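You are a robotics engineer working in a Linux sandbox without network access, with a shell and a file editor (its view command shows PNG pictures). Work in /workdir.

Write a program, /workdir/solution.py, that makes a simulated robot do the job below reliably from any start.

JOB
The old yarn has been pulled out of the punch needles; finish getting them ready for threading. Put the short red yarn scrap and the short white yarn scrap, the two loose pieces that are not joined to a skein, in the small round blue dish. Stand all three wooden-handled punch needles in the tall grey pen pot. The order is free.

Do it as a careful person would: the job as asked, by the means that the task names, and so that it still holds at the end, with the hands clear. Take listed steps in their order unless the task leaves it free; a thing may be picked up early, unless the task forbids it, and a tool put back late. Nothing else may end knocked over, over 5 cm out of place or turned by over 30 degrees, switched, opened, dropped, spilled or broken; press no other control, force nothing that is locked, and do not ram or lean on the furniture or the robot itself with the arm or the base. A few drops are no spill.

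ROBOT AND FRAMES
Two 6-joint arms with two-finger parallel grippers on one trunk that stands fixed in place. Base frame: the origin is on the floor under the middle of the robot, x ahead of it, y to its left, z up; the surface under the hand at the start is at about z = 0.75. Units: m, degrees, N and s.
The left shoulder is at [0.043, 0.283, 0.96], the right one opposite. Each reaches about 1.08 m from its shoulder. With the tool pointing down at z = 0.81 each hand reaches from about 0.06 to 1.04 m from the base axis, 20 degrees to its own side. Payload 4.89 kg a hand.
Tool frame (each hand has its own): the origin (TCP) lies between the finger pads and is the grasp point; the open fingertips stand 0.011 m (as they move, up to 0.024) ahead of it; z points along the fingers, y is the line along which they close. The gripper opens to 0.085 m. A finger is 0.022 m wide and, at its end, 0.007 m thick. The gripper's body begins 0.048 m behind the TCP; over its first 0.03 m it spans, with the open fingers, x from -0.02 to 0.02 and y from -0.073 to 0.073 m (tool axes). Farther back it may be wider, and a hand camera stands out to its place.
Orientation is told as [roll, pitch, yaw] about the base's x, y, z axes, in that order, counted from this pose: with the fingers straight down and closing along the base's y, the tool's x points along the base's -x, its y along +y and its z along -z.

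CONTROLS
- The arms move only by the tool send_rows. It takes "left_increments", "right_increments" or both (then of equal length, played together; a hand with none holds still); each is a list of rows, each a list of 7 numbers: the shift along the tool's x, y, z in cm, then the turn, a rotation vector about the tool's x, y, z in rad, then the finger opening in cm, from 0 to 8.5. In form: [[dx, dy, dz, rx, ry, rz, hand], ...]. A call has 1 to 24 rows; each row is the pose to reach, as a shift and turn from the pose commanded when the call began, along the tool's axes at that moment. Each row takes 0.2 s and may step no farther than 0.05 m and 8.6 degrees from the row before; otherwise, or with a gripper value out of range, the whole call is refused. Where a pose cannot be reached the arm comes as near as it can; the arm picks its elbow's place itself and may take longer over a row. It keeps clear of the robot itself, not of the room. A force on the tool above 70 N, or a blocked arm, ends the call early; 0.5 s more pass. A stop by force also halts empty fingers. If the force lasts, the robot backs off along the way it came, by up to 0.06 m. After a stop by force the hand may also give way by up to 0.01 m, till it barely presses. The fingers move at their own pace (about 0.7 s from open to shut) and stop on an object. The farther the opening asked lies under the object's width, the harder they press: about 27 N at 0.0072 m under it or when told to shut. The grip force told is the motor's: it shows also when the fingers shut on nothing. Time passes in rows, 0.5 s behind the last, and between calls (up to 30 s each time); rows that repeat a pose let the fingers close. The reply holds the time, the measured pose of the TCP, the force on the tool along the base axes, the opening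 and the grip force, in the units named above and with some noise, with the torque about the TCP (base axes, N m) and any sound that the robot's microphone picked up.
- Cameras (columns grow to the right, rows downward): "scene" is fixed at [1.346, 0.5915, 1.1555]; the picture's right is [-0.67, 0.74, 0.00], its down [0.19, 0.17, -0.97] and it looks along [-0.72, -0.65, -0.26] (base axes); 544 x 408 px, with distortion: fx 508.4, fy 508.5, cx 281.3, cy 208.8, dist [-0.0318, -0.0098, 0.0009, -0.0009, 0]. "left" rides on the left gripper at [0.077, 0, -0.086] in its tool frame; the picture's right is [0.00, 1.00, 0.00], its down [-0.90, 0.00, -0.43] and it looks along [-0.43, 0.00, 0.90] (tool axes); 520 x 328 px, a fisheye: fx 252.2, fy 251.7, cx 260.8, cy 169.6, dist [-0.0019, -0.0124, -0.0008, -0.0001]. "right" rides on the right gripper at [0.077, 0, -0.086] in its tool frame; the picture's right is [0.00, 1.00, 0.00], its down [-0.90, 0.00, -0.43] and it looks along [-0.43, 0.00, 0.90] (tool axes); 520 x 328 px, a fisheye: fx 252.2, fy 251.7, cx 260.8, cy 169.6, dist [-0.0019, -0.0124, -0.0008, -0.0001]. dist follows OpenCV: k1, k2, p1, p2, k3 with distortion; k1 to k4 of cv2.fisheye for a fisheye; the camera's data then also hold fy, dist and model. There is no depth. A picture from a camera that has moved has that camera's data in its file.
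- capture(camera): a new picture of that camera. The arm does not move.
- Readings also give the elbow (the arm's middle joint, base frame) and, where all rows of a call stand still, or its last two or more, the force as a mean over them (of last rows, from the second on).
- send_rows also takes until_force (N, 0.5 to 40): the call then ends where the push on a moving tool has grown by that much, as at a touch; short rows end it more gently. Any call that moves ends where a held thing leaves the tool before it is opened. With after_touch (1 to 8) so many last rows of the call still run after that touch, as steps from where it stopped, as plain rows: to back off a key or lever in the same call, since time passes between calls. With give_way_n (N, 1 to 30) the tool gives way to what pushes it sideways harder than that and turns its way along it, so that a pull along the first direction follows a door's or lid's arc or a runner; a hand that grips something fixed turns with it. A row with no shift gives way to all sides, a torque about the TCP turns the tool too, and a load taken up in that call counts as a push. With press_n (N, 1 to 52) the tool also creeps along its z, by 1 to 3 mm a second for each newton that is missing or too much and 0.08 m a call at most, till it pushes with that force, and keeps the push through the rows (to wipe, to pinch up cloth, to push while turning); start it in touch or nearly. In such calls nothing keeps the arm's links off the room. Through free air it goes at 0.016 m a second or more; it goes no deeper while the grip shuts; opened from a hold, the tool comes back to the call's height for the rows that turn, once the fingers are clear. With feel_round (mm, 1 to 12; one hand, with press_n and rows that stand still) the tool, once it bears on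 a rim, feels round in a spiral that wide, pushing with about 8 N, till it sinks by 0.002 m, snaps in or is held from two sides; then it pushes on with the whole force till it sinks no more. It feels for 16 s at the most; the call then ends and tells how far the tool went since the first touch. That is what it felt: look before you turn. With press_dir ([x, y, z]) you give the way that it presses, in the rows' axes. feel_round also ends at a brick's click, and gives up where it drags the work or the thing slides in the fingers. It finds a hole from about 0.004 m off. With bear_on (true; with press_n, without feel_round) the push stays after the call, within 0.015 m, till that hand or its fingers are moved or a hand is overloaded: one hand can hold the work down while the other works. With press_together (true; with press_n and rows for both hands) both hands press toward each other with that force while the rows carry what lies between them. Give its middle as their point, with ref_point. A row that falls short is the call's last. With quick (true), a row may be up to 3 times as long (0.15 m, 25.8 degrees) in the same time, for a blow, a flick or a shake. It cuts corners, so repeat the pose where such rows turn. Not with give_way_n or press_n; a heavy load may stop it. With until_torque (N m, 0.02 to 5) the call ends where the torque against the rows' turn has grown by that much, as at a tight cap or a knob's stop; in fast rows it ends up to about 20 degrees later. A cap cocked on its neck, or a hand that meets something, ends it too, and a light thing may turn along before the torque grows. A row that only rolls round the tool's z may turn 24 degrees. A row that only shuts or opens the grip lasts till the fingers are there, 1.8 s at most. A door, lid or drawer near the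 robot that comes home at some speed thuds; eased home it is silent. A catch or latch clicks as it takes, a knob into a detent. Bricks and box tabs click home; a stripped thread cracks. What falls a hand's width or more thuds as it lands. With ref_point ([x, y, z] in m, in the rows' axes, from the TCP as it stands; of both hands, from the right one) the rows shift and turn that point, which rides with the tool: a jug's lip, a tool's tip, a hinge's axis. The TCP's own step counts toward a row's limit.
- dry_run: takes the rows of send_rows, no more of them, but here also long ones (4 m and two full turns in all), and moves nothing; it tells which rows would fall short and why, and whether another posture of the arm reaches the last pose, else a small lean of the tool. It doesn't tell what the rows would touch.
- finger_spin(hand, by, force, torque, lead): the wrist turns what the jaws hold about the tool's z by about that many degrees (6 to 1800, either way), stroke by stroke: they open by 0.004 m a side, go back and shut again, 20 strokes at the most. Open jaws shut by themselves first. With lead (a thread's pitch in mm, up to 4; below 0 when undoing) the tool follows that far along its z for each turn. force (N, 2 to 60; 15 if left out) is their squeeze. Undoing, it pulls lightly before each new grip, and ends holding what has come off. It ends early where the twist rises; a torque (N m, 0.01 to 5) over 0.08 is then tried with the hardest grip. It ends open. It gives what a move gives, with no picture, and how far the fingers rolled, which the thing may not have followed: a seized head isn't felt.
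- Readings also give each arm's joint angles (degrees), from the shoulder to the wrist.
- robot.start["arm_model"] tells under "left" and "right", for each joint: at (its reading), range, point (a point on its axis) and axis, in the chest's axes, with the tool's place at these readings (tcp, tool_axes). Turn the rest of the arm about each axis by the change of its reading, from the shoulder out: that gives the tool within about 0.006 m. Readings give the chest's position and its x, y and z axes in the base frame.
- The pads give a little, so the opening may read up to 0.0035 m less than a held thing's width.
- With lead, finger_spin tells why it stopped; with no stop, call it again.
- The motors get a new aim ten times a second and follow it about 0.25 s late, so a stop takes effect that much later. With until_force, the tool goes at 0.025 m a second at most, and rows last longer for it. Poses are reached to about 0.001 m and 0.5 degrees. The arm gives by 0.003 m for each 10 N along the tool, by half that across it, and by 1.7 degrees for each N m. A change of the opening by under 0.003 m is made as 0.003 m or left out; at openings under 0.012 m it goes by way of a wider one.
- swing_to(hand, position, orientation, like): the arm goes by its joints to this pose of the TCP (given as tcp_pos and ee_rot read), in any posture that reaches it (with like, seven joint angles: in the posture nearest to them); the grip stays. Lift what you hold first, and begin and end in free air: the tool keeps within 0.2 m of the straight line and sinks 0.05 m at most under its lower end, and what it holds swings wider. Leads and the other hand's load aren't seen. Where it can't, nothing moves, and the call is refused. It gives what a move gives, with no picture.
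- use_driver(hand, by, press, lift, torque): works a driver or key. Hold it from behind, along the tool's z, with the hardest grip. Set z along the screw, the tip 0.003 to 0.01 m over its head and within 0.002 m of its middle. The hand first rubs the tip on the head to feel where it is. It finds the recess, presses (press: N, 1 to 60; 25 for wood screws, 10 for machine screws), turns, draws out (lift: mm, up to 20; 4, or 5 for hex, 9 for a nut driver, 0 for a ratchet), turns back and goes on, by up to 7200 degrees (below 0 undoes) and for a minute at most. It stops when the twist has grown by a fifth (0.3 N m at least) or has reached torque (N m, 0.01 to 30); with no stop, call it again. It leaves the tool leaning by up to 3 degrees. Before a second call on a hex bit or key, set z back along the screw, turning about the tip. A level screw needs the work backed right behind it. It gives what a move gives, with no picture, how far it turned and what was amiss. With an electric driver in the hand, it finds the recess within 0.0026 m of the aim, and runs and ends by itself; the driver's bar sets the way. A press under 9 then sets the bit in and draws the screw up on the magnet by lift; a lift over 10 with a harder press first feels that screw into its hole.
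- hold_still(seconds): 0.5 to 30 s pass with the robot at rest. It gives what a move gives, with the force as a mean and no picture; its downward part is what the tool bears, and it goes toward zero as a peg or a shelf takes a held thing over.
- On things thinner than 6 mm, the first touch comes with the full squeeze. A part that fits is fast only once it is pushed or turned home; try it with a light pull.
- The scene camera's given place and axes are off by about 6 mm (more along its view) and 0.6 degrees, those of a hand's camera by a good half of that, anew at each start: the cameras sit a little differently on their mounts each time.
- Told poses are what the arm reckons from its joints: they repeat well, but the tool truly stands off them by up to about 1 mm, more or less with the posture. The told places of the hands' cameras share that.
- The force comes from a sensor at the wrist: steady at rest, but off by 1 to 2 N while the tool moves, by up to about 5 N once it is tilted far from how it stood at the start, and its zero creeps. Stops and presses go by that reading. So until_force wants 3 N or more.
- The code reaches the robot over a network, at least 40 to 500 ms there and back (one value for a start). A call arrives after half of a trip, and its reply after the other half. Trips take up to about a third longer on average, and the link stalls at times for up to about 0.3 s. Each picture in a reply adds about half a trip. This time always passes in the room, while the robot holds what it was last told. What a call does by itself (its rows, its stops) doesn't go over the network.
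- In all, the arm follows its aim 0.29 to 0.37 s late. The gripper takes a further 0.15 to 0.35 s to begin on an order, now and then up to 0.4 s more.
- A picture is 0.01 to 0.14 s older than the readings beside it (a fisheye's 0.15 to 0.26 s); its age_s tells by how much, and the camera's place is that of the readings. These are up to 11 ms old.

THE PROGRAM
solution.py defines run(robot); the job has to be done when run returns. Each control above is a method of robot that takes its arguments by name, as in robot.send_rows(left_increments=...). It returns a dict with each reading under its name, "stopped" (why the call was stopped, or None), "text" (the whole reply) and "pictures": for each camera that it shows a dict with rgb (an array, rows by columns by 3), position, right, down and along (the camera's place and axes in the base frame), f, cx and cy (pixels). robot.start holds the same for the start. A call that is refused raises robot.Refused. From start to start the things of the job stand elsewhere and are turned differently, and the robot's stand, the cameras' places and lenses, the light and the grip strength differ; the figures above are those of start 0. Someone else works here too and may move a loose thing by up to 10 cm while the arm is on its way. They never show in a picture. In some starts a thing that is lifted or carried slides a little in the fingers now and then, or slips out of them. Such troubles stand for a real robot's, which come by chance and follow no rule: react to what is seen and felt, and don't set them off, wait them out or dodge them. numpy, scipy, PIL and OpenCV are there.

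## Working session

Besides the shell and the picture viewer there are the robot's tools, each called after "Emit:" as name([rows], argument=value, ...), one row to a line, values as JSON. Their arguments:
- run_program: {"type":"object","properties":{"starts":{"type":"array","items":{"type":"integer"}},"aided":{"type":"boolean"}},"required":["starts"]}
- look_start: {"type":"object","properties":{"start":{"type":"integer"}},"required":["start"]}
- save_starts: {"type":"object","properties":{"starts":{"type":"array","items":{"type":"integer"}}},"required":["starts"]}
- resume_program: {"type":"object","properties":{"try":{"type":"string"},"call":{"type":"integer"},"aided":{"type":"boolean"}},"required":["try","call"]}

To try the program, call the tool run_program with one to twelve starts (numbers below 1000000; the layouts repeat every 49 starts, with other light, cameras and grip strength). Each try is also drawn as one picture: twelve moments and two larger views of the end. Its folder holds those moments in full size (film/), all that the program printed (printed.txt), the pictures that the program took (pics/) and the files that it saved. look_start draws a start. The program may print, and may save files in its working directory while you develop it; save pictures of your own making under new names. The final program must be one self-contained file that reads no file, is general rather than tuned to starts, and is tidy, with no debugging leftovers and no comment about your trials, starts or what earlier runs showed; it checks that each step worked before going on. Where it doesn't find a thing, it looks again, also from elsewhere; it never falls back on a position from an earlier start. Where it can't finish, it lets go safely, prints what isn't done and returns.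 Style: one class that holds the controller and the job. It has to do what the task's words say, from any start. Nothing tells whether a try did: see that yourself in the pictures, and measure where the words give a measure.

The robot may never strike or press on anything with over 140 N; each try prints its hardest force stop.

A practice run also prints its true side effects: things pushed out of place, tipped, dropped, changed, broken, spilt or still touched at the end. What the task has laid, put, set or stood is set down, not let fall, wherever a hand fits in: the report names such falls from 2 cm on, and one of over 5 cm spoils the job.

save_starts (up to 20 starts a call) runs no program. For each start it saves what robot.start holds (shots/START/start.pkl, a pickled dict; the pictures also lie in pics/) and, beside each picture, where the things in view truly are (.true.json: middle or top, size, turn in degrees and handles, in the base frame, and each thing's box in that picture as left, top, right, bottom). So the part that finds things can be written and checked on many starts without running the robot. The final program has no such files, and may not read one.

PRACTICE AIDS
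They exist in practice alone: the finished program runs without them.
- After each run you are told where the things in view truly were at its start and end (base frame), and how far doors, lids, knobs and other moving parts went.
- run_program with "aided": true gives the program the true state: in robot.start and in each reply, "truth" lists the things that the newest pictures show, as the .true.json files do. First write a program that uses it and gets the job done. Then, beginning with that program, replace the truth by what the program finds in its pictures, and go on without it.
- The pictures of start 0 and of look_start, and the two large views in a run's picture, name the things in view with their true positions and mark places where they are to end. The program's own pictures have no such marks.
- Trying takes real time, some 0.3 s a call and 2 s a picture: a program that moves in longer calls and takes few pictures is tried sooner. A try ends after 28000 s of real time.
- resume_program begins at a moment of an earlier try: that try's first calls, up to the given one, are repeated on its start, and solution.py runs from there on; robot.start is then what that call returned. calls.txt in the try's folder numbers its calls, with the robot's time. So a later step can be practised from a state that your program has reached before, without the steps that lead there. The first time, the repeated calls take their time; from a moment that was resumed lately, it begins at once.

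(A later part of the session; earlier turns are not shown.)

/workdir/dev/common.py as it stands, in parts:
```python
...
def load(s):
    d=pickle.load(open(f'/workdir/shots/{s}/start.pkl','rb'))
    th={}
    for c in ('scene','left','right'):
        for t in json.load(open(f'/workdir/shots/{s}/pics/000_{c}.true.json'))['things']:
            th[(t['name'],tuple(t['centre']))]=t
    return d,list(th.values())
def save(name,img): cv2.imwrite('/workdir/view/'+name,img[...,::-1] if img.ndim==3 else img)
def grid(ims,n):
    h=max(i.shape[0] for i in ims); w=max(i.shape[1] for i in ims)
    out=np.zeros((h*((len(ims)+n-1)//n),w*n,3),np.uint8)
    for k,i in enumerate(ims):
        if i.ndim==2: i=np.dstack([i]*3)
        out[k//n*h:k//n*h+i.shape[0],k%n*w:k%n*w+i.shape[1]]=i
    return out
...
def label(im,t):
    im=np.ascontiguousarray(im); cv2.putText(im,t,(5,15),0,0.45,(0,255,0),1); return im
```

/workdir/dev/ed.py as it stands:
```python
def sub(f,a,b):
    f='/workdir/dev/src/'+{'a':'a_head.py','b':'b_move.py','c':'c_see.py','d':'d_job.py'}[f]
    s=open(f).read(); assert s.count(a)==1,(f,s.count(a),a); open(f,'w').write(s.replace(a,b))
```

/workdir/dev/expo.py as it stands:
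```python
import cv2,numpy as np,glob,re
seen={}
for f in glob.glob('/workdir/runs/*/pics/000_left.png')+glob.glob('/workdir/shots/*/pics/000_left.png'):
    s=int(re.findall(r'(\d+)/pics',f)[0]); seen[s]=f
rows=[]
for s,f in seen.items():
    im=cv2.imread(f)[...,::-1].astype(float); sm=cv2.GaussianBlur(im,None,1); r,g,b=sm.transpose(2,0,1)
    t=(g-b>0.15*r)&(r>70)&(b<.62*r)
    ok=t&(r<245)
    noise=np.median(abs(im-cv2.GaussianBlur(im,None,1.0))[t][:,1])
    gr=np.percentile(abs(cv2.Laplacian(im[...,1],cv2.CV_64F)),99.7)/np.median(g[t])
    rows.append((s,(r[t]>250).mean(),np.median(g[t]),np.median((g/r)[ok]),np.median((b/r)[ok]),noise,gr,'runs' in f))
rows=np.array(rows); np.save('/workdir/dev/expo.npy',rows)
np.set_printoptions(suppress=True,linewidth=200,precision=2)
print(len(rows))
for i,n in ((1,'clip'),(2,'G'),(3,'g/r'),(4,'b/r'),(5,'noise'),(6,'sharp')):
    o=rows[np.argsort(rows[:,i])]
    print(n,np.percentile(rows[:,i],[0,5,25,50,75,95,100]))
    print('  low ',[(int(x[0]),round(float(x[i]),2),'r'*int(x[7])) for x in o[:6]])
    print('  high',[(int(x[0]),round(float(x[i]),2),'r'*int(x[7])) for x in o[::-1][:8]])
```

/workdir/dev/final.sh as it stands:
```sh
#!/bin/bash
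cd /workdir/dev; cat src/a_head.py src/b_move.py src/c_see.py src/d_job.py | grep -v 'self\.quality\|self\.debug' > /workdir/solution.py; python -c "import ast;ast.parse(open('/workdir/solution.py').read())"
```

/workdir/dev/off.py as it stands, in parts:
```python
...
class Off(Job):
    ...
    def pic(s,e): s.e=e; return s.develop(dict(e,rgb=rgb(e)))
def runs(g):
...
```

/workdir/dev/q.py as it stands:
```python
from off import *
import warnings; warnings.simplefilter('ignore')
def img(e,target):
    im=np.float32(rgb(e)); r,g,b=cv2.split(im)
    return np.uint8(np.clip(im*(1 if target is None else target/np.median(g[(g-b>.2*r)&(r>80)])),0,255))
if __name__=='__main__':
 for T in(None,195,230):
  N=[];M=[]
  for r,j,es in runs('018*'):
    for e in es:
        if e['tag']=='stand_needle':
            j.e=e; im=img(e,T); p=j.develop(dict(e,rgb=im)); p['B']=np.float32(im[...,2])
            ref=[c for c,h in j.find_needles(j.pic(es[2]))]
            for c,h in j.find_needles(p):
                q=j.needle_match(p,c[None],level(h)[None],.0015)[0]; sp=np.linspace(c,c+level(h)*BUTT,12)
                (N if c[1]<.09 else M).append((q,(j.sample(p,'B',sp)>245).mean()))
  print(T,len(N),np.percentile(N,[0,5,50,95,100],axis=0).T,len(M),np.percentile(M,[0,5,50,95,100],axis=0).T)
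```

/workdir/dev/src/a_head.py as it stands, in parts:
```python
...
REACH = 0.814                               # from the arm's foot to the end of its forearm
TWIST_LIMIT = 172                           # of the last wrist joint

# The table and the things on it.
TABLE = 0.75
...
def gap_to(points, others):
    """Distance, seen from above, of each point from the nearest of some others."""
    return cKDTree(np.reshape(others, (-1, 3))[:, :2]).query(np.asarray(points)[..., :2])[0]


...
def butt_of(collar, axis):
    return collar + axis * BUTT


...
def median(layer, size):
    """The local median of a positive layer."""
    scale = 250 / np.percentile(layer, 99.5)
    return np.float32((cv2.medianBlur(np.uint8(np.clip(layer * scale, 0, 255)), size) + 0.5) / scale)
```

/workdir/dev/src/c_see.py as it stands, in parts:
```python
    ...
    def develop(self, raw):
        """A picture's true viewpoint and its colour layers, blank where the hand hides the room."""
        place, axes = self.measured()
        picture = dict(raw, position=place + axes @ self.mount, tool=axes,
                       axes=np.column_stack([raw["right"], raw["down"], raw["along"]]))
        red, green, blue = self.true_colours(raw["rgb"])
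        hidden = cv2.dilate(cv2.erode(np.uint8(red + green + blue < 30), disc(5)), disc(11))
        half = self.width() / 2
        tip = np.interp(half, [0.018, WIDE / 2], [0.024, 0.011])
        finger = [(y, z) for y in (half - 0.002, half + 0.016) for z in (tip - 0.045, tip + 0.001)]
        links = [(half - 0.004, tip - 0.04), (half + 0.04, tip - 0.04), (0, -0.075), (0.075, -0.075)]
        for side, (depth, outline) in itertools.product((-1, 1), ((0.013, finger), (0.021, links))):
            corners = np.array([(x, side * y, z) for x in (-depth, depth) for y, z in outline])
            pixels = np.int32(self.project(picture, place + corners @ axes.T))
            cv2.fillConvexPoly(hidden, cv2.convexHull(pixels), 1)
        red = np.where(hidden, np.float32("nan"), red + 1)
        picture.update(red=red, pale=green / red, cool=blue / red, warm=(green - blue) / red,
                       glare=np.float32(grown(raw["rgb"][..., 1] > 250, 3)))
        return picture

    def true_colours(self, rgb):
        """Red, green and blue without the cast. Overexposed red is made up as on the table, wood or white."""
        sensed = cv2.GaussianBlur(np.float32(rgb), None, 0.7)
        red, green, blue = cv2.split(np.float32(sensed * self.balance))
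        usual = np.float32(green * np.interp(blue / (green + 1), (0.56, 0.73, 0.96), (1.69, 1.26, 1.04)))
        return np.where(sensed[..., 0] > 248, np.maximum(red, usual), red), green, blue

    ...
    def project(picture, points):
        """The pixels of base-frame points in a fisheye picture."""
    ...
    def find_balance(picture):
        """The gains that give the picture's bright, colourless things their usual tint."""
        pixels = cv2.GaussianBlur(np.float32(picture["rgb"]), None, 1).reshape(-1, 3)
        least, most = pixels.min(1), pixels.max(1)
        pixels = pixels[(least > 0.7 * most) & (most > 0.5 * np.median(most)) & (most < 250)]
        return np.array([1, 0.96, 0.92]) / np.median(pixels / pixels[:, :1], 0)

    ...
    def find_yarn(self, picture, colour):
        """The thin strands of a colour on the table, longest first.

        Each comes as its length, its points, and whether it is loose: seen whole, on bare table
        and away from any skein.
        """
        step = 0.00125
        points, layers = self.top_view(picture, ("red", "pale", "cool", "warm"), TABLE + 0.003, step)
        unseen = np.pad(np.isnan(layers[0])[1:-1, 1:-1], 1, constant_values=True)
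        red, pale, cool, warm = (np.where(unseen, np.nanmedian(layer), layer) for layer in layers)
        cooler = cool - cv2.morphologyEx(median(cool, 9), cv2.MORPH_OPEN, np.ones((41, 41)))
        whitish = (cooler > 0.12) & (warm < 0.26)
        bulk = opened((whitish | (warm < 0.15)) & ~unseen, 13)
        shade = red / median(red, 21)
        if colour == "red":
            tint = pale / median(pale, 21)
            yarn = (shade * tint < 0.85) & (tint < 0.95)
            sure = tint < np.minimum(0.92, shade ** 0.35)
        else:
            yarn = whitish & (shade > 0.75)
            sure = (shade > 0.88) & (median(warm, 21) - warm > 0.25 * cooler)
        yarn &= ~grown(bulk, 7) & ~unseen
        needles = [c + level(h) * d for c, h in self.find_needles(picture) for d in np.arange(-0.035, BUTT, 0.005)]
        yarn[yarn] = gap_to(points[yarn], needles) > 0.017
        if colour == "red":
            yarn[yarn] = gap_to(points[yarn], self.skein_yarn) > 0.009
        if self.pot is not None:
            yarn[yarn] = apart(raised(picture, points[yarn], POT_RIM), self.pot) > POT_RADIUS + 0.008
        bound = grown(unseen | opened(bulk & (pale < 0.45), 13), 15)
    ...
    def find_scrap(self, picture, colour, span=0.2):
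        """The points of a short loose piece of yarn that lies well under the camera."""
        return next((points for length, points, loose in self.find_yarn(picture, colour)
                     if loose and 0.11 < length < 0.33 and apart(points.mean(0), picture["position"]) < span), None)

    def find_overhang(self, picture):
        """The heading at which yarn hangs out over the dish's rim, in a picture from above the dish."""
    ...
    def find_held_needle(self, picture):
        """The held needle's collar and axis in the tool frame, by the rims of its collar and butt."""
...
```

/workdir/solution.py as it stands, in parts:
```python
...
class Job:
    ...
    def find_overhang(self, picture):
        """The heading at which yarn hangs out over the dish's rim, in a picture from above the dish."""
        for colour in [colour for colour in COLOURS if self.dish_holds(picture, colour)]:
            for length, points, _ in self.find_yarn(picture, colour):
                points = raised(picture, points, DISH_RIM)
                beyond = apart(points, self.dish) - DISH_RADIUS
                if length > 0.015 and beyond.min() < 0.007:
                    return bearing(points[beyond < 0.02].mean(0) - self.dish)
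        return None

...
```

```bash
cd /workdir/dev; cat > q7.py <<'EOF'
from q import *
for r,j,es in runs('028_start31'): print([(i,e['tag'][:14]) for i,e in enumerate(es)][:24])
ims=[]
for r,j,es in runs('028_start30'):
    print(j.mount*1000)
    for i,e in enumerate(es):
        if e['tag'].startswith(('insert','inspect_pot')) and i>21:
            p=j.pic(e); im=p['rgb'].copy(); pl,ax=e['pose']; t=''
            if e['needle']:
                j.needle=e['needle']; h=j.find_held_needle(p); t=str(np.round(j.quality,2))
                for u,v in j.project(p,pl+np.linspace(e['needle'][0],butt_of(*e['needle']),5)@ax.T): cv2.circle(im,(int(u),int(v)),1,(0,0,255),1)
                n=max(e['truth']['punch needle'],key=lambda n:n['centre'][2]); print(i,e['t'],'true centre in tool',ax.T@(n['centre']-pl)*1000,'model',(e['needle'][0]+e['needle'][1]*.027)*1000,t,'pot',e['pot']*1000,e['truth']['pen pot'][0]['centre'])
            ims.append(label(im[:260,80:440],'%d %.0f '%(i,e['t'])+t))
    L=pickle.load(open(f'/workdir/runs/{r}/log.pkl','rb'))
    for f,x in L:
        if f=='insert_needle' and x['stopped']: print(x['t'],x['left_tcp_pos'],x['left_ee_rot'],x['left_ft_force'],x['stopped'][:60])
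save('a.png',grid(ims,4))
EOF
python q7.py
```

```text
[(0, 'calibrate/surv'), (1, 'calibrate/surv'), (2, 'survey'), (3, 'survey'), (4, 'stow_scrap'), (5, 'search/stow_sc'), (6, 'search/stow_sc'), (7, 'search/stow_sc'), (8, 'search/stow_sc'), (9, 'search/stow_sc'), (10, 'lift_scrap/sto'), (11, 'lift_scrap/sto'), (12, 'coil_scrap/sto'), (13, 'stow_scrap'), (14, 'inspect_dish/s'), (15, 'stow_scrap'), (16, 'lift_scrap/sto'), (17, 'lift_scrap/sto'), (18, 'coil_scrap/sto'), (19, 'stow_scrap'), (20, 'inspect_dish/s'), (21, 'inspect_pot/st'), (22, 'next_needle/st'), (23, 'next_needle/st')]
[ 76.33   4.22 -86.  ]
25 182.7 true centre in tool [47.07  0.09 51.66] model [46.72 -0.16 51.62] [ 4.44 -6.22 -4.11  0.57  0.53] pot [922.22 213.89 750.  ] [0.923, 0.212, 0.799]
26 186.1 true centre in tool [47.4   0.61 51.51] model [46.72 -0.16 51.62] [ 2.22 -0.67 -1.89  0.65  0.56] pot [922.22 213.89 750.  ] [0.923, 0.212, 0.799]
27 194.8 true centre in tool [50.75 -0.53 49.11] model [46.72 -0.16 51.62] [1.56 0.   2.78 0.3  0.15] pot [922.22 213.89 750.  ] [0.921, 0.216, 0.799]
31 228.6 true centre in tool [50.51  0.39 51.89] model [47.57  0.   50.4 ] [ 4.44 -6.   -2.89  0.61  0.41] pot [920.83 217.5  750.  ] [0.921, 0.216, 0.799]
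32 232.0 true centre in tool [50.79 -0.52 51.31] model [47.57  0.   50.4 ] [ 2.   -0.89 -0.78  0.58  0.45] pot [920.83 217.5  750.  ] [0.921, 0.216, 0.799]
36 278.6 true centre in tool [48.94 -0.68 53.74] model [47.57  0.   50.4 ] [ 4.67 -6.22 -6.    0.55  0.32] pot [921.11 217.5  750.  ] [0.921, 0.216, 0.799]
37 282.0 true centre in tool [49.34  0.07 53.7 ] model [47.57  0.   50.4 ] [ 2.22 -0.89 -4.    0.59  0.28] pot [921.11 217.5  750.  ] [0.921, 0.216, 0.799]
41 328.6 true centre in tool [48.59 -0.52 52.  ] model [47.57  0.   50.4 ] [ 3.11 -6.22 -3.44  0.59  0.46] pot [921.11 216.94 750.  ] [0.921, 0.216, 0.799]
42 332.0 true centre in tool [49.46 -0.67 51.9 ] model [47.57  0.   50.4 ] [ 0.67 -0.89 -1.22  0.57  0.53] pot [921.11 216.94 750.  ] [0.921, 0.216, 0.799]
43 341.0 true centre in tool [49.4  38.33 48.98] model [47.57  0.   50.4 ] [-2.89 -1.33 -2.33  0.27  0.19] pot [921.11 216.94 750.  ] [0.919, 0.216, 0.799]
148.6 [0.9093, 0.2147, 0.8866] [-0.4, -62.1, -1.0] [0.3, 1.3, 2.0] stopped in row 6 (left hand): the force on the tool changed 
194.8 [0.8926, 0.234, 0.8889] [0.0, -61.9, -1.4] [0.9, 1.7, 2.4] stopped in row 5 (left hand): the force on the tool changed 
235.6 [0.8598, 0.1998, 0.9586] [-0.8, -76.7, -0.5] [0.8, 0.6, 3.1] stopped in row 14 (left hand): the force on the tool changed
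285.9 [0.8615, 0.1994, 0.96] [0.4, -72.3, -1.5] [1.0, 1.4, 2.4] stopped in row 15 (left hand): the force on the tool changed
341.0 [0.8922, 0.1984, 0.8868] [-0.6, -62.0, -0.6] [1.8, 1.4, 2.0] stopped in row 6 (left hand): the force on the tool changed 
```

View /workdir/view/a.png

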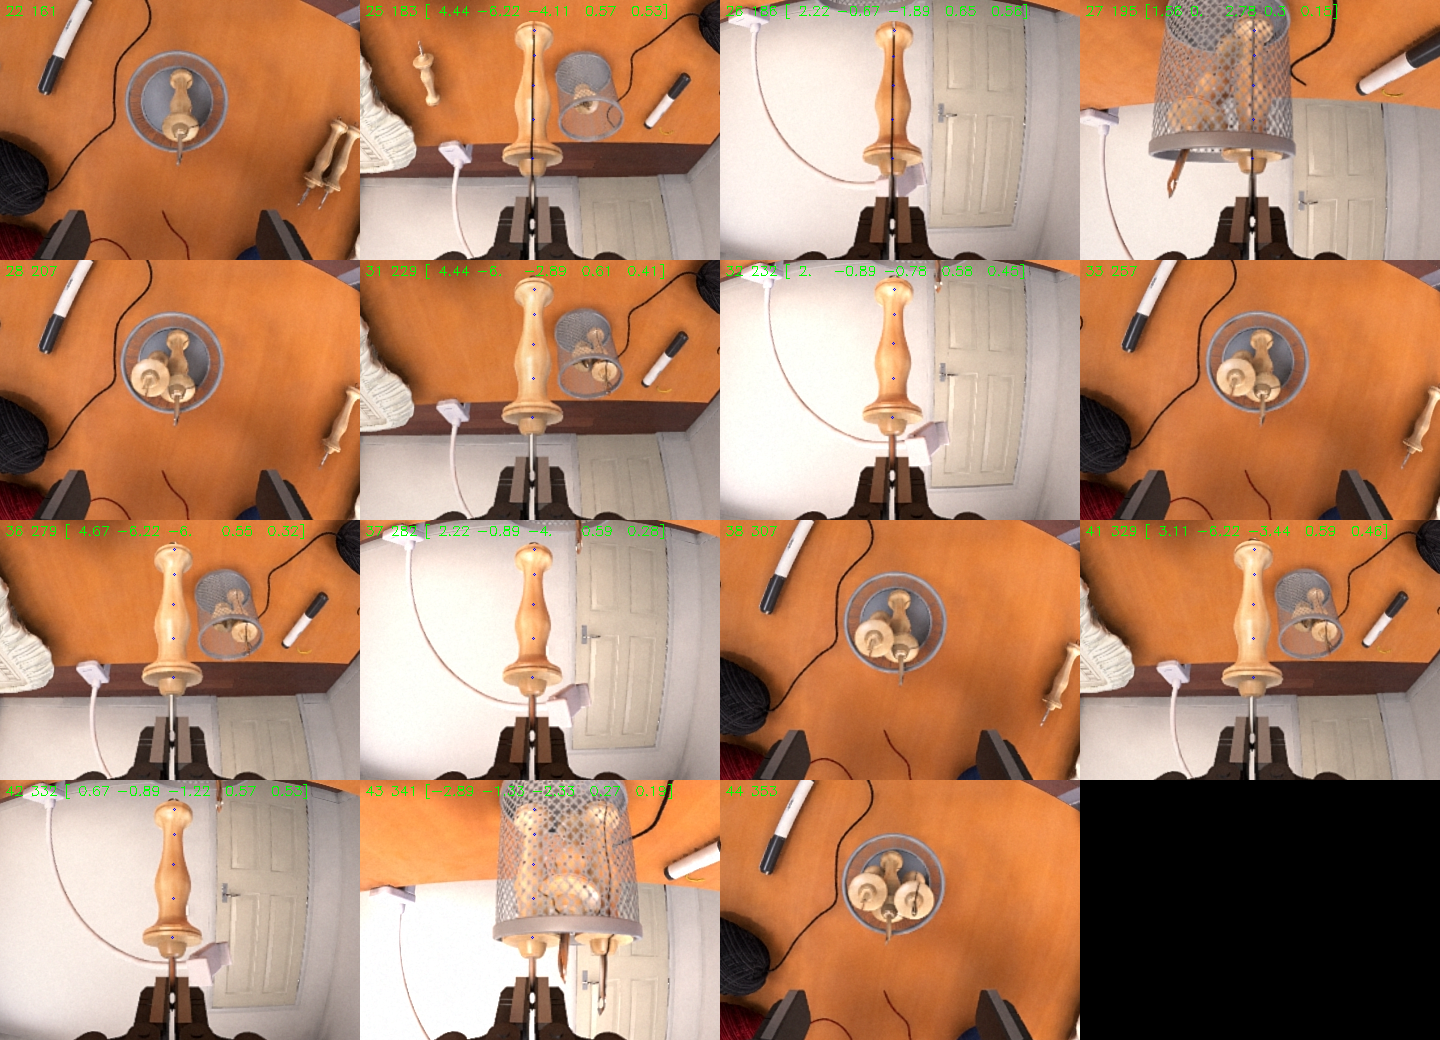

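```bash
cd /workdir/dev; cat > /tmp/e.py <<'EOF'
import sys; sys.path.insert(0,'/workdir/dev')
from ed import *
sub('c','''("red", "pale", "cool", "warm"), TABLE + 0.003, step)''','''("red", "pale", "cool", "warm", "glare"), TABLE + 0.003, step)''')
sub('c','''        red, pale, cool, warm = (np.where''','''        red, pale, cool, warm, glare = (np.where''')
sub('c','''            yarn = whitish & (shade > 0.75)
            sure = (shade > 0.88) &''','''            yarn = whitish & (shade + glare > 0.75)
            sure = (shade + glare > 0.88) &''')
EOF
python /tmp/e.py; for g in 1 175 205 225; do python reg.py '01[78]*' $g white,red,close,over 2>&1| cut -c1-400 | grep -v '1.00 *$'; done
cat > q8.py <<'EOF'
from q import *
ims=[]
for run,i,T,col in [('017_start297',10,205,'red'),('017_start297',11,205,'red'),('018_start350',10,205,'red'),('018_start350',11,205,'red'),('017_start346',5,205,'white'),('017_start119',15,205,'red'),('028_start31',4,None,'white'),('028_start31',15,None,'red'),('028_start31',16,None,'red')]:
  for r,j,es in runs(run):
    e=es[i]; j.balance=j.find_balance(dict(rgb=img(es[1],T))); j.e=e; im=img(e,T); p=j.develop(dict(e,rgb=im)); im=im.copy()
    Y=j.find_yarn(p,col)
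    for L,pts,_ in Y:
        for u,v in j.project(p,pts[::7]): cv2.circle(im,(int(u),int(v)),0,(0,0,255),1)
    ims.append(label(im,run+str([(round(L,2),bool(l)) for L,_,l in Y])+str(j.balance)))
save('a.png',grid(ims,3))
EOF
python q8.py
```

```text
{'white': '0/40', 'close': '0/40', 'over': '0/40', 'red': '0/40'}
{'white': '0/40', 'close': '0/40', 'over': '0/40', 'red': '0/40'}
017_start119 1.00 15over:new
017_start297 1.00 10red:0.039 11close:1.000
018_start119 1.00 10red:0.043
018_start350 1.00 10red:0.039 11close:1.000
{'white': '0/40', 'close': '2/40', 'over': '1/40', 'red': '3/40'}
017_start119 1.00 15over:new
017_start257 1.00 10red:none
017_start297 1.00 10red:0.043
018_start119 1.00 15over:new
018_start14 1.00 10red:0.039 11close:1.000
{'white': '0/40', 'close': '1/40', 'over': '2/40', 'red': '3/40'}
```

View /workdir/view/a.png

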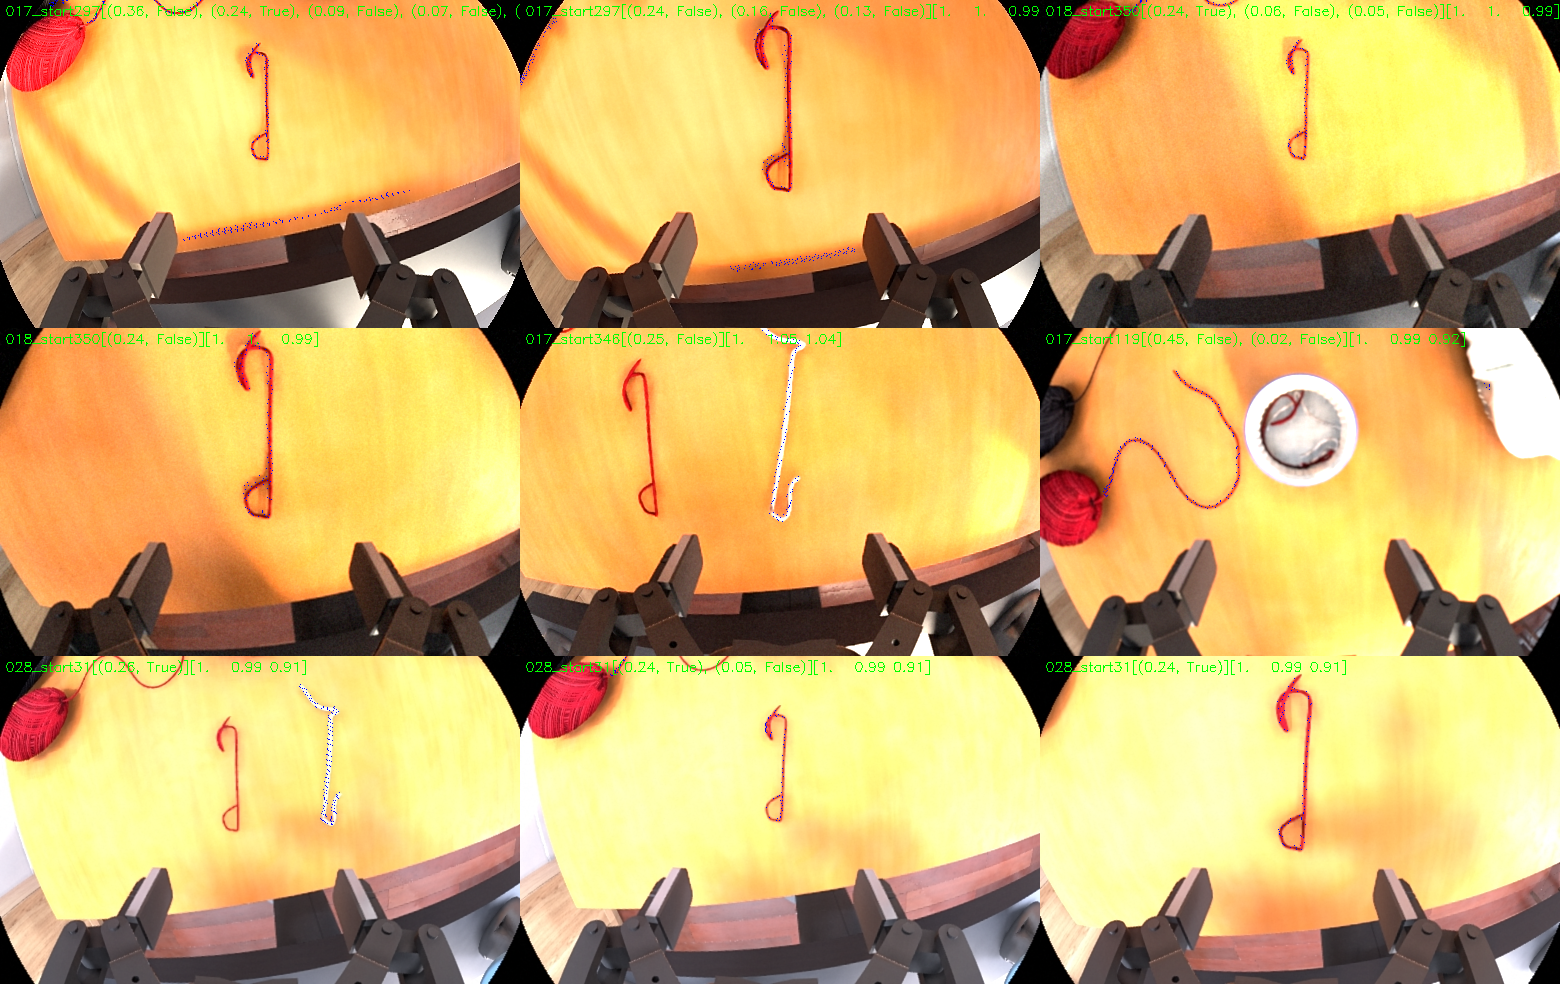

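```bash
cd /workdir/dev; python - <<'EOF'
s=open('q8.py').read()
import re
s=re.sub(r"in \[\('017_start297',10.*\]:","in [('017_start297',3,205,'red'),('018_start350',3,205,'red'),('017_start119',3,205,'red'),('018_start14',3,225,'red'),('017_start257',10,225,'red'),('028_start31',3,None,'red')]:",s)
exec(s)
EOF
```

```text
(no output)
```

View /workdir/view/a.png

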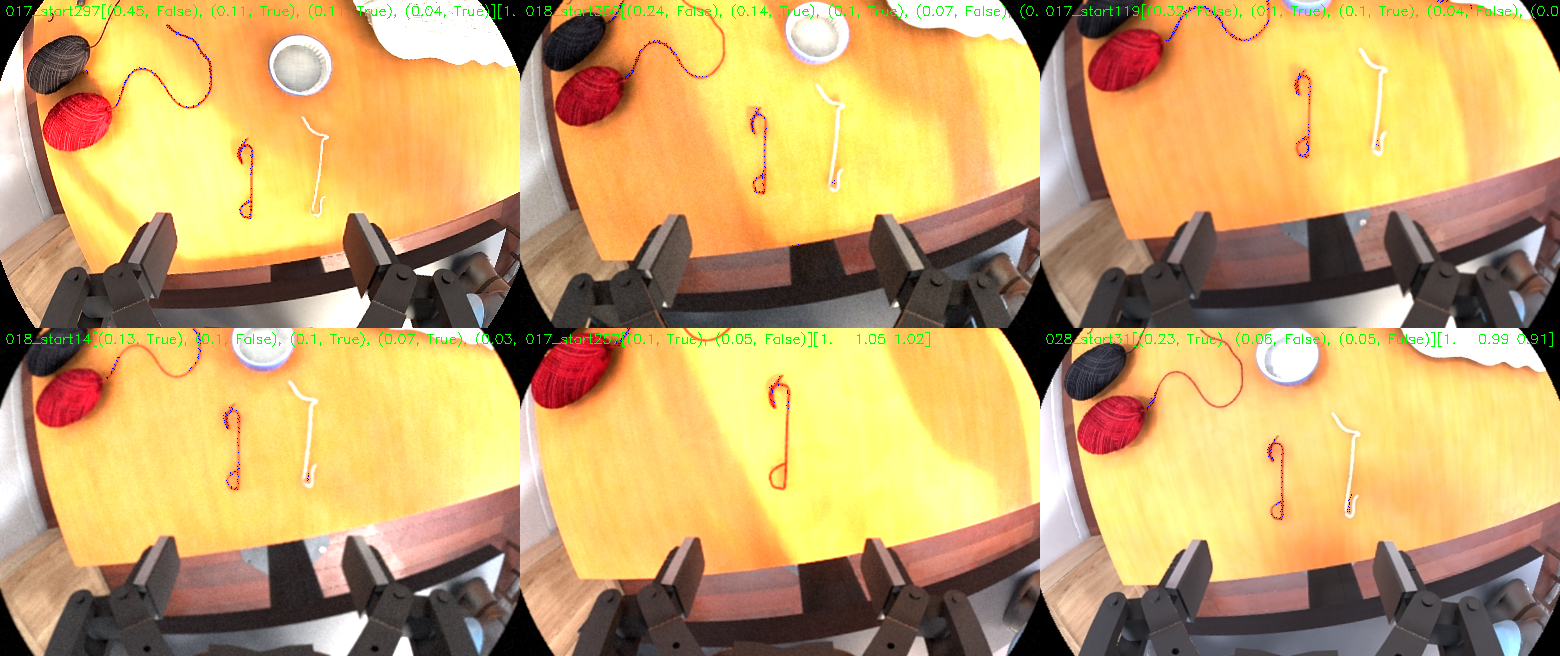

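```bash
cd /workdir/dev; cat > /tmp/e.py <<'EOF'
import sys; sys.path.insert(0,'/workdir/dev')
from ed import *
sub('c','''yarn = (shade * tint < 0.85) & (tint < 0.95)''','''yarn = (shade * tint < 0.85) & ((tint < 0.95) | (red > OVEREXPOSED))''')
sub('c','sensed[..., 0] > 248','sensed[..., 0] > OVEREXPOSED')
sub('c','raw["rgb"][..., 1] > 250','raw["rgb"][..., 1] > OVEREXPOSED')
sub('c','(most < 250)','(most < OVEREXPOSED)')
sub('a','''TWIST_LIMIT = 172                           # of the last wrist joint
''','''TWIST_LIMIT = 172                           # of the last wrist joint
OVEREXPOSED = 248                           # a colour that reads higher may truly be far brighter
''')
EOF
python /tmp/e.py; for g in 1 175 205 225; do python reg.py '01[78]*' $g 2>&1| cut -c1-400 | sed 's/ [0-9]*held:0.00[4-7]//g' | grep -v '1.00 *$'; done
```

```text
{'mount': '0/20', 'edge': '0/20', 'white': '0/40', 'close': '0/40', 'hangs': '0/80', 'nohang': '0/40', 'dish': '0/80', 'holds': '0/40', 'over': '0/40', 'red': '0/40', 'pot': '0/142', 'count': '0/81', 'needles': '0/139', 'held': '0/122', 'behind': '0/59'}
017_start119 1.00 27behind:1.000
017_start257 1.00 19held:0.009
018_start119 1.00 27behind:1.000
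018_start214 1.00 17count:1.000
{'mount': '0/20', 'edge': '0/20', 'white': '0/40', 'close': '0/40', 'hangs': '0/80', 'nohang': '0/40', 'dish': '0/80', 'holds': '0/40', 'over': '0/40', 'red': '0/40', 'pot': '0/142', 'count': '1/81', 'needles': '0/139', 'held': '18/122', 'behind': '2/59'}
017_start119 1.00 15over:new 17needles:2/3 34pot:none 36count:2.000
017_start122 1.00 21needles:2/3 23pot:none 26pot:none 27needles:1/2 29pot:none
017_start257 1.00 16count:2.000 19held:0.008 22count:1.000
018_start119 1.00 15over:new 17needles:2/3 34pot:none
018_start14 1.00 16count:1.000
018_start204 1.00 31held:0.016
018_start217 1.00 17needles:2/3
{'mount': '0/20', 'edge': '0/20', 'white': '0/40', 'close': '0/40', 'hangs': '0/80', 'nohang': '0/40', 'dish': '0/80', 'holds': '0/40', 'over': '2/40', 'red': '0/40', 'pot': '5/142', 'count': '4/81', 'needles': '5/139', 'held': '38/122', 'behind': '0/59'}
017_start119 1.00 15over:new 19pot:none 25pot:none 31pot:none 34pot:none 35held:none 36count:2.000
017_start122 1.00 20pot:none 21needles:1/3 22needles:0/1 23pot:none 24held:none 26pot:none 27needles:1/2 28needles:0/1 29pot:none 32pot:none 35pot:none 36held:none 38pot:none
017_start257 1.00 1mount:0.015 10red:none 16count:1.000 19held:0.008 22count:1.000
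017_start260 1.00 25held:0.008
018_start119 1.00 15over:new 19pot:none 25pot:none 31pot:none 34pot:none
018_start168 1.00 15over:new
018_start204 1.00 15over:new
018_start217 1.00 15over:new
018_start266 1.00 15over:new
{'mount': '1/20', 'edge': '0/20', 'white': '0/40', 'close': '0/40', 'hangs': '0/80', 'nohang': '0/40', 'dish': '0/80', 'holds': '0/40', 'over': '6/40', 'red': '1/40', 'pot': '15/142', 'count': '3/81', 'needles': '4/139', 'held': '26/122', 'behind': '0/59'}
```

```bash
cd /workdir/dev; cat > q9.py <<'EOF'
from q import *
ims=[]
for run,i,T in [('018_start168',15,225),('018_start204',15,225),('018_start217',15,225),('018_start266',15,225),('018_start119',15,205),('028_start31',20,None)]:
  for r,j,es in runs(run):
    j.balance=j.find_balance(dict(rgb=img(es[1],T)))
    def pic(e): j.e=e; return j.develop(dict(e,rgb=img(e,T)))
    sc=j.find_scrap(pic(es[3]),'red',.3)
    if sc is not None: j.skein_yarn=[q for e in es[2:4] for L,p,_ in j.find_yarn(pic(e),'red') if L>.07 and np.median(gap_to(p,sc))>.02 for q in p]
    p=pic(es[i]); im=p['rgb'].copy(); j.dish=es[i+1]['dish']
    for u,v in j.project(p,np.reshape(j.skein_yarn,(-1,3))[::25]): cv2.circle(im,(int(u),int(v)),1,(0,0,0),1)
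    for col,c in(('red',(0,0,255)),('white',(0,160,0))):
      for L,pts,_ in j.find_yarn(p,col):
        for u,v in j.project(p,pts[::3]): cv2.circle(im,(int(u),int(v)),0,c,1)
    ims.append(label(im[:220],run+' '+str(j.find_overhang(p))))
save('a.png',grid(ims,3))
EOF
python q9.py
```

```text
(no output)
```

View /workdir/view/a.png

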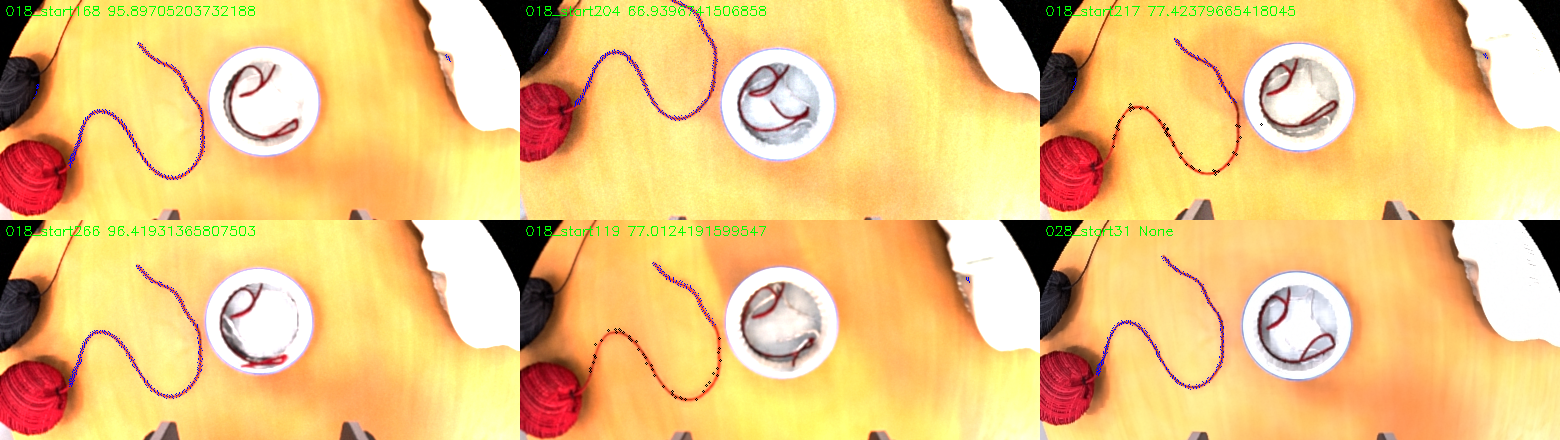

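```bash
cd /workdir/dev; cat > /tmp/e.py <<'EOF'
import sys; sys.path.insert(0,'/workdir/dev')
from ed import *
sub('c','if length > 0.015 and beyond.min() < 0.007:','if 0.015 < length < 0.28 and beyond.min() < 0.007:')
EOF
python /tmp/e.py; ./final.sh; awk 'length>120{print FNR": "length}' ../solution.py
```

```text
(no output)
```

Emit:
save_starts(starts=[1960,1961,1962,1963,1964,1965,1966,1967,1968,1969,1970,1971,1972,1973,1974,1975,1976,1977,1978,1979])

```text
shots/1960: start.pkl, pics/000_scene.true.json, pics/000_right.true.json, pics/000_left.true.json
shots/1961: start.pkl, pics/000_scene.true.json, pics/000_right.true.json, pics/000_left.true.json
shots/1962: start.pkl, pics/000_scene.true.json, pics/000_right.true.json, pics/000_left.true.json
shots/1963: start.pkl, pics/000_scene.true.json, pics/000_right.true.json, pics/000_left.true.json
shots/1964: start.pkl, pics/000_scene.true.json, pics/000_right.true.json, pics/000_left.true.json
shots/1965: start.pkl, pics/000_scene.true.json, pics/000_right.true.json, pics/000_left.true.json
shots/1966: start.pkl, pics/000_scene.true.json, pics/000_right.true.json, pics/000_left.true.json
shots/1967: start.pkl, pics/000_scene.true.json, pics/000_right.true.json, pics/000_left.true.json
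shots/1968: start.pkl, pics/000_scene.true.json, pics/000_right.true.json, pics/000_left.true.json
shots/1969: start.pkl, pics/000_scene.true.json, pics/000_right.true.json, pics/000_left.true.json
shots/1970: start.pkl, pics/000_scene.true.json, pics/000_right.true.json, pics/000_left.true.json
shots/1971: start.pkl, pics/000_scene.true.json, pics/000_right.true.json, pics/000_left.true.json
shots/1972: start.pkl, pics/000_scene.true.json, pics/000_right.true.json, pics/000_left.true.json
shots/1973: start.pkl, pics/000_scene.true.json, pics/000_right.true.json, pics/000_left.true.json
shots/1974: start.pkl, pics/000_scene.true.json, pics/000_right.true.json, pics/000_left.true.json
shots/1975: start.pkl, pics/000_scene.true.json, pics/000_right.true.json, pics/000_left.true.json
shots/1976: start.pkl, pics/000_scene.true.json, pics/000_right.true.json, pics/000_left.true.json
shots/1977: start.pkl, pics/000_scene.true.json, pics/000_right.true.json, pics/000_left.true.json
shots/1978: start.pkl, pics/000_scene.true.json, pics/000_right.true.json, pics/000_left.true.json
shots/1979: start.pkl, pics/000_scene.true.json, pics/000_right.true.json, pics/000_left.true.json
```

Emit:
save_starts(starts=[1980,1981,1982,1983,1984,1985,1986,1987,1988,1989,1990,1991,1992,1993,1994,1995,1996,1997,1998,2009])

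```text
shots/1980: start.pkl, pics/000_scene.true.json, pics/000_right.true.json, pics/000_left.true.json
shots/1981: start.pkl, pics/000_scene.true.json, pics/000_right.true.json, pics/000_left.true.json
shots/1982: start.pkl, pics/000_scene.true.json, pics/000_right.true.json, pics/000_left.true.json
shots/1983: start.pkl, pics/000_scene.true.json, pics/000_right.true.json, pics/000_left.true.json
shots/1984: start.pkl, pics/000_scene.true.json, pics/000_right.true.json, pics/000_left.true.json
shots/1985: start.pkl, pics/000_scene.true.json, pics/000_right.true.json, pics/000_left.true.json
shots/1986: start.pkl, pics/000_scene.true.json, pics/000_right.true.json, pics/000_left.true.json
shots/1987: start.pkl, pics/000_scene.true.json, pics/000_right.true.json, pics/000_left.true.json
shots/1988: start.pkl, pics/000_scene.true.json, pics/000_right.true.json, pics/000_left.true.json
shots/1989: start.pkl, pics/000_scene.true.json, pics/000_right.true.json, pics/000_left.true.json
shots/1990: start.pkl, pics/000_scene.true.json, pics/000_right.true.json, pics/000_left.true.json
shots/1991: start.pkl, pics/000_scene.true.json, pics/000_right.true.json, pics/000_left.true.json
shots/1992: start.pkl, pics/000_scene.true.json, pics/000_right.true.json, pics/000_left.true.json
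shots/1993: start.pkl, pics/000_scene.true.json, pics/000_right.true.json, pics/000_left.true.json
shots/1994: start.pkl, pics/000_scene.true.json, pics/000_right.true.json, pics/000_left.true.json
shots/1995: start.pkl, pics/000_scene.true.json, pics/000_right.true.json, pics/000_left.true.json
shots/1996: start.pkl, pics/000_scene.true.json, pics/000_right.true.json, pics/000_left.true.json
shots/1997: start.pkl, pics/000_scene.true.json, pics/000_right.true.json, pics/000_left.true.json
shots/1998: start.pkl, pics/000_scene.true.json, pics/000_right.true.json, pics/000_left.true.json
shots/2009: start.pkl, pics/000_scene.true.json, pics/000_right.true.json, pics/000_left.true.json
```

Emit:
save_starts(starts=[1490,1491,1492,1493,1494,1495,1496,1497,1498,1499,1500,1501,1502,1503,1504,1505,1506,1507,1508,1519])

```text
shots/1490: start.pkl, pics/000_scene.true.json, pics/000_right.true.json, pics/000_left.true.json
shots/1491: start.pkl, pics/000_scene.true.json, pics/000_right.true.json, pics/000_left.true.json
shots/1492: start.pkl, pics/000_scene.true.json, pics/000_right.true.json, pics/000_left.true.json
shots/1493: start.pkl, pics/000_scene.true.json, pics/000_right.true.json, pics/000_left.true.json
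shots/1494: start.pkl, pics/000_scene.true.json, pics/000_right.true.json, pics/000_left.true.json
shots/1495: start.pkl, pics/000_scene.true.json, pics/000_right.true.json, pics/000_left.true.json
shots/1496: start.pkl, pics/000_scene.true.json, pics/000_right.true.json, pics/000_left.true.json
shots/1497: start.pkl, pics/000_scene.true.json, pics/000_right.true.json, pics/000_left.true.json
shots/1498: start.pkl, pics/000_scene.true.json, pics/000_right.true.json, pics/000_left.true.json
shots/1499: start.pkl, pics/000_scene.true.json, pics/000_right.true.json, pics/000_left.true.json
shots/1500: start.pkl, pics/000_scene.true.json, pics/000_right.true.json, pics/000_left.true.json
shots/1501: start.pkl, pics/000_scene.true.json, pics/000_right.true.json, pics/000_left.true.json
shots/1502: start.pkl, pics/000_scene.true.json, pics/000_right.true.json, pics/000_left.true.json
shots/1503: start.pkl, pics/000_scene.true.json, pics/000_right.true.json, pics/000_left.true.json
shots/1504: start.pkl, pics/000_scene.true.json, pics/000_right.true.json, pics/000_left.true.json
shots/1505: start.pkl, pics/000_scene.true.json, pics/000_right.true.json, pics/000_left.true.json
shots/1506: start.pkl, pics/000_scene.true.json, pics/000_right.true.json, pics/000_left.true.json
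shots/1507: start.pkl, pics/000_scene.true.json, pics/000_right.true.json, pics/000_left.true.json
shots/1508: start.pkl, pics/000_scene.true.json, pics/000_right.true.json, pics/000_left.true.json
shots/1519: start.pkl, pics/000_scene.true.json, pics/000_right.true.json, pics/000_left.true.json
```

Emit:
save_starts(starts=[4919,4920,4921,4922,4923,4924,4925,4926,4927,4928,4929,4930,4931,4932,4933,4934,4935,4936,4937,4938])

```text
shots/4919: start.pkl, pics/000_scene.true.json, pics/000_right.true.json, pics/000_left.true.json
shots/4920: start.pkl, pics/000_scene.true.json, pics/000_right.true.json, pics/000_left.true.json
shots/4921: start.pkl, pics/000_scene.true.json, pics/000_right.true.json, pics/000_left.true.json
shots/4922: start.pkl, pics/000_scene.true.json, pics/000_right.true.json, pics/000_left.true.json
shots/4923: start.pkl, pics/000_scene.true.json, pics/000_right.true.json, pics/000_left.true.json
shots/4924: start.pkl, pics/000_scene.true.json, pics/000_right.true.json, pics/000_left.true.json
shots/4925: start.pkl, pics/000_scene.true.json, pics/000_right.true.json, pics/000_left.true.json
shots/4926: start.pkl, pics/000_scene.true.json, pics/000_right.true.json, pics/000_left.true.json
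shots/4927: start.pkl, pics/000_scene.true.json, pics/000_right.true.json, pics/000_left.true.json
shots/4928: start.pkl, pics/000_scene.true.json, pics/000_right.true.json, pics/000_left.true.json
shots/4929: start.pkl, pics/000_scene.true.json, pics/000_right.true.json, pics/000_left.true.json
shots/4930: start.pkl, pics/000_scene.true.json, pics/000_right.true.json, pics/000_left.true.json
shots/4931: start.pkl, pics/000_scene.true.json, pics/000_right.true.json, pics/000_left.true.json
shots/4932: start.pkl, pics/000_scene.true.json, pics/000_right.true.json, pics/000_left.true.json
shots/4933: start.pkl, pics/000_scene.true.json, pics/000_right.true.json, pics/000_left.true.json
shots/4934: start.pkl, pics/000_scene.true.json, pics/000_right.true.json, pics/000_left.true.json
shots/4935: start.pkl, pics/000_scene.true.json, pics/000_right.true.json, pics/000_left.true.json
shots/4936: start.pkl, pics/000_scene.true.json, pics/000_right.true.json, pics/000_left.true.json
shots/4937: start.pkl, pics/000_scene.true.json, pics/000_right.true.json, pics/000_left.true.json
shots/4938: start.pkl, pics/000_scene.true.json, pics/000_right.true.json, pics/000_left.true.json
```

```bash
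cd /workdir/dev; python expo.py 2>/dev/null
```

```text
298
clip [0.   0.   0.   0.01 0.21 0.68 0.9 ]
  low  [(410, 0.0, 'r'), (416, 0.0, 'r'), (412, 0.0, 'r'), (118, 0.0, 'r'), (1508, 0.0, ''), (4923, 0.0, '')]
  high [(31, 0.9, 'r'), (1969, 0.87, ''), (213, 0.78, ''), (1482, 0.77, ''), (1989, 0.75, ''), (1990, 0.74, ''), (980, 0.73, 'r'), (260, 0.72, '')]
G [ 89.48 112.22 125.59 135.46 145.09 161.11 231.67]
  low  [(346, 89.48, ''), (410, 92.1, 'r'), (118, 94.72, 'r'), (262, 98.45, ''), (366, 102.82, ''), (70, 103.68, 'r')]
  high [(31, 231.67, 'r'), (1969, 187.61, ''), (260, 175.71, ''), (398, 170.33, 'r'), (1990, 169.31, ''), (205, 166.64, ''), (411, 166.44, 'r'), (1482, 166.12, '')]
g/r [0.54 0.57 0.59 0.6  0.62 0.64 0.7 ]
  low  [(1, 0.54, ''), (148, 0.54, 'r'), (1497, 0.54, ''), (2, 0.55, ''), (396, 0.56, 'r'), (197, 0.56, '')]
  high [(122, 0.7, 'r'), (354, 0.68, ''), (31, 0.67, 'r'), (4935, 0.66, ''), (1476, 0.65, ''), (256, 0.65, ''), (212, 0.65, ''), (15, 0.65, '')]
b/r [0.25 0.27 0.3  0.31 0.32 0.35 0.44]
  low  [(148, 0.25, 'r'), (1497, 0.26, ''), (1, 0.26, ''), (1007, 0.26, 'r'), (208, 0.26, ''), (396, 0.27, 'r')]
  high [(31, 0.44, 'r'), (1969, 0.41, ''), (122, 0.41, 'r'), (354, 0.39, ''), (321, 0.37, ''), (212, 0.37, ''), (302, 0.37, ''), (204, 0.36, '')]
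noise [0.46 0.52 0.64 0.79 1.03 1.33 1.49]
  low  [(1474, 0.46, ''), (323, 0.47, ''), (4937, 0.49, ''), (406, 0.49, 'r'), (1496, 0.5, ''), (1990, 0.5, '')]
  high [(4938, 1.49, ''), (1470, 1.43, ''), (1481, 1.43, ''), (209, 1.43, ''), (296, 1.43, ''), (53, 1.41, 'r'), (204, 1.4, ''), (418, 1.38, 'r')]
sharp [0.24 0.3  0.47 0.63 0.87 1.42 1.77]
  low  [(98, 0.24, 'r'), (354, 0.24, ''), (76, 0.25, 'r'), (1508, 0.25, ''), (406, 0.26, 'r'), (1961, 0.26, '')]
  high [(56, 1.77, 'r'), (297, 1.72, ''), (18, 1.68, ''), (122, 1.65, 'r'), (1478, 1.65, ''), (32, 1.64, 'r'), (320, 1.58, ''), (4938, 1.55, '')]
```

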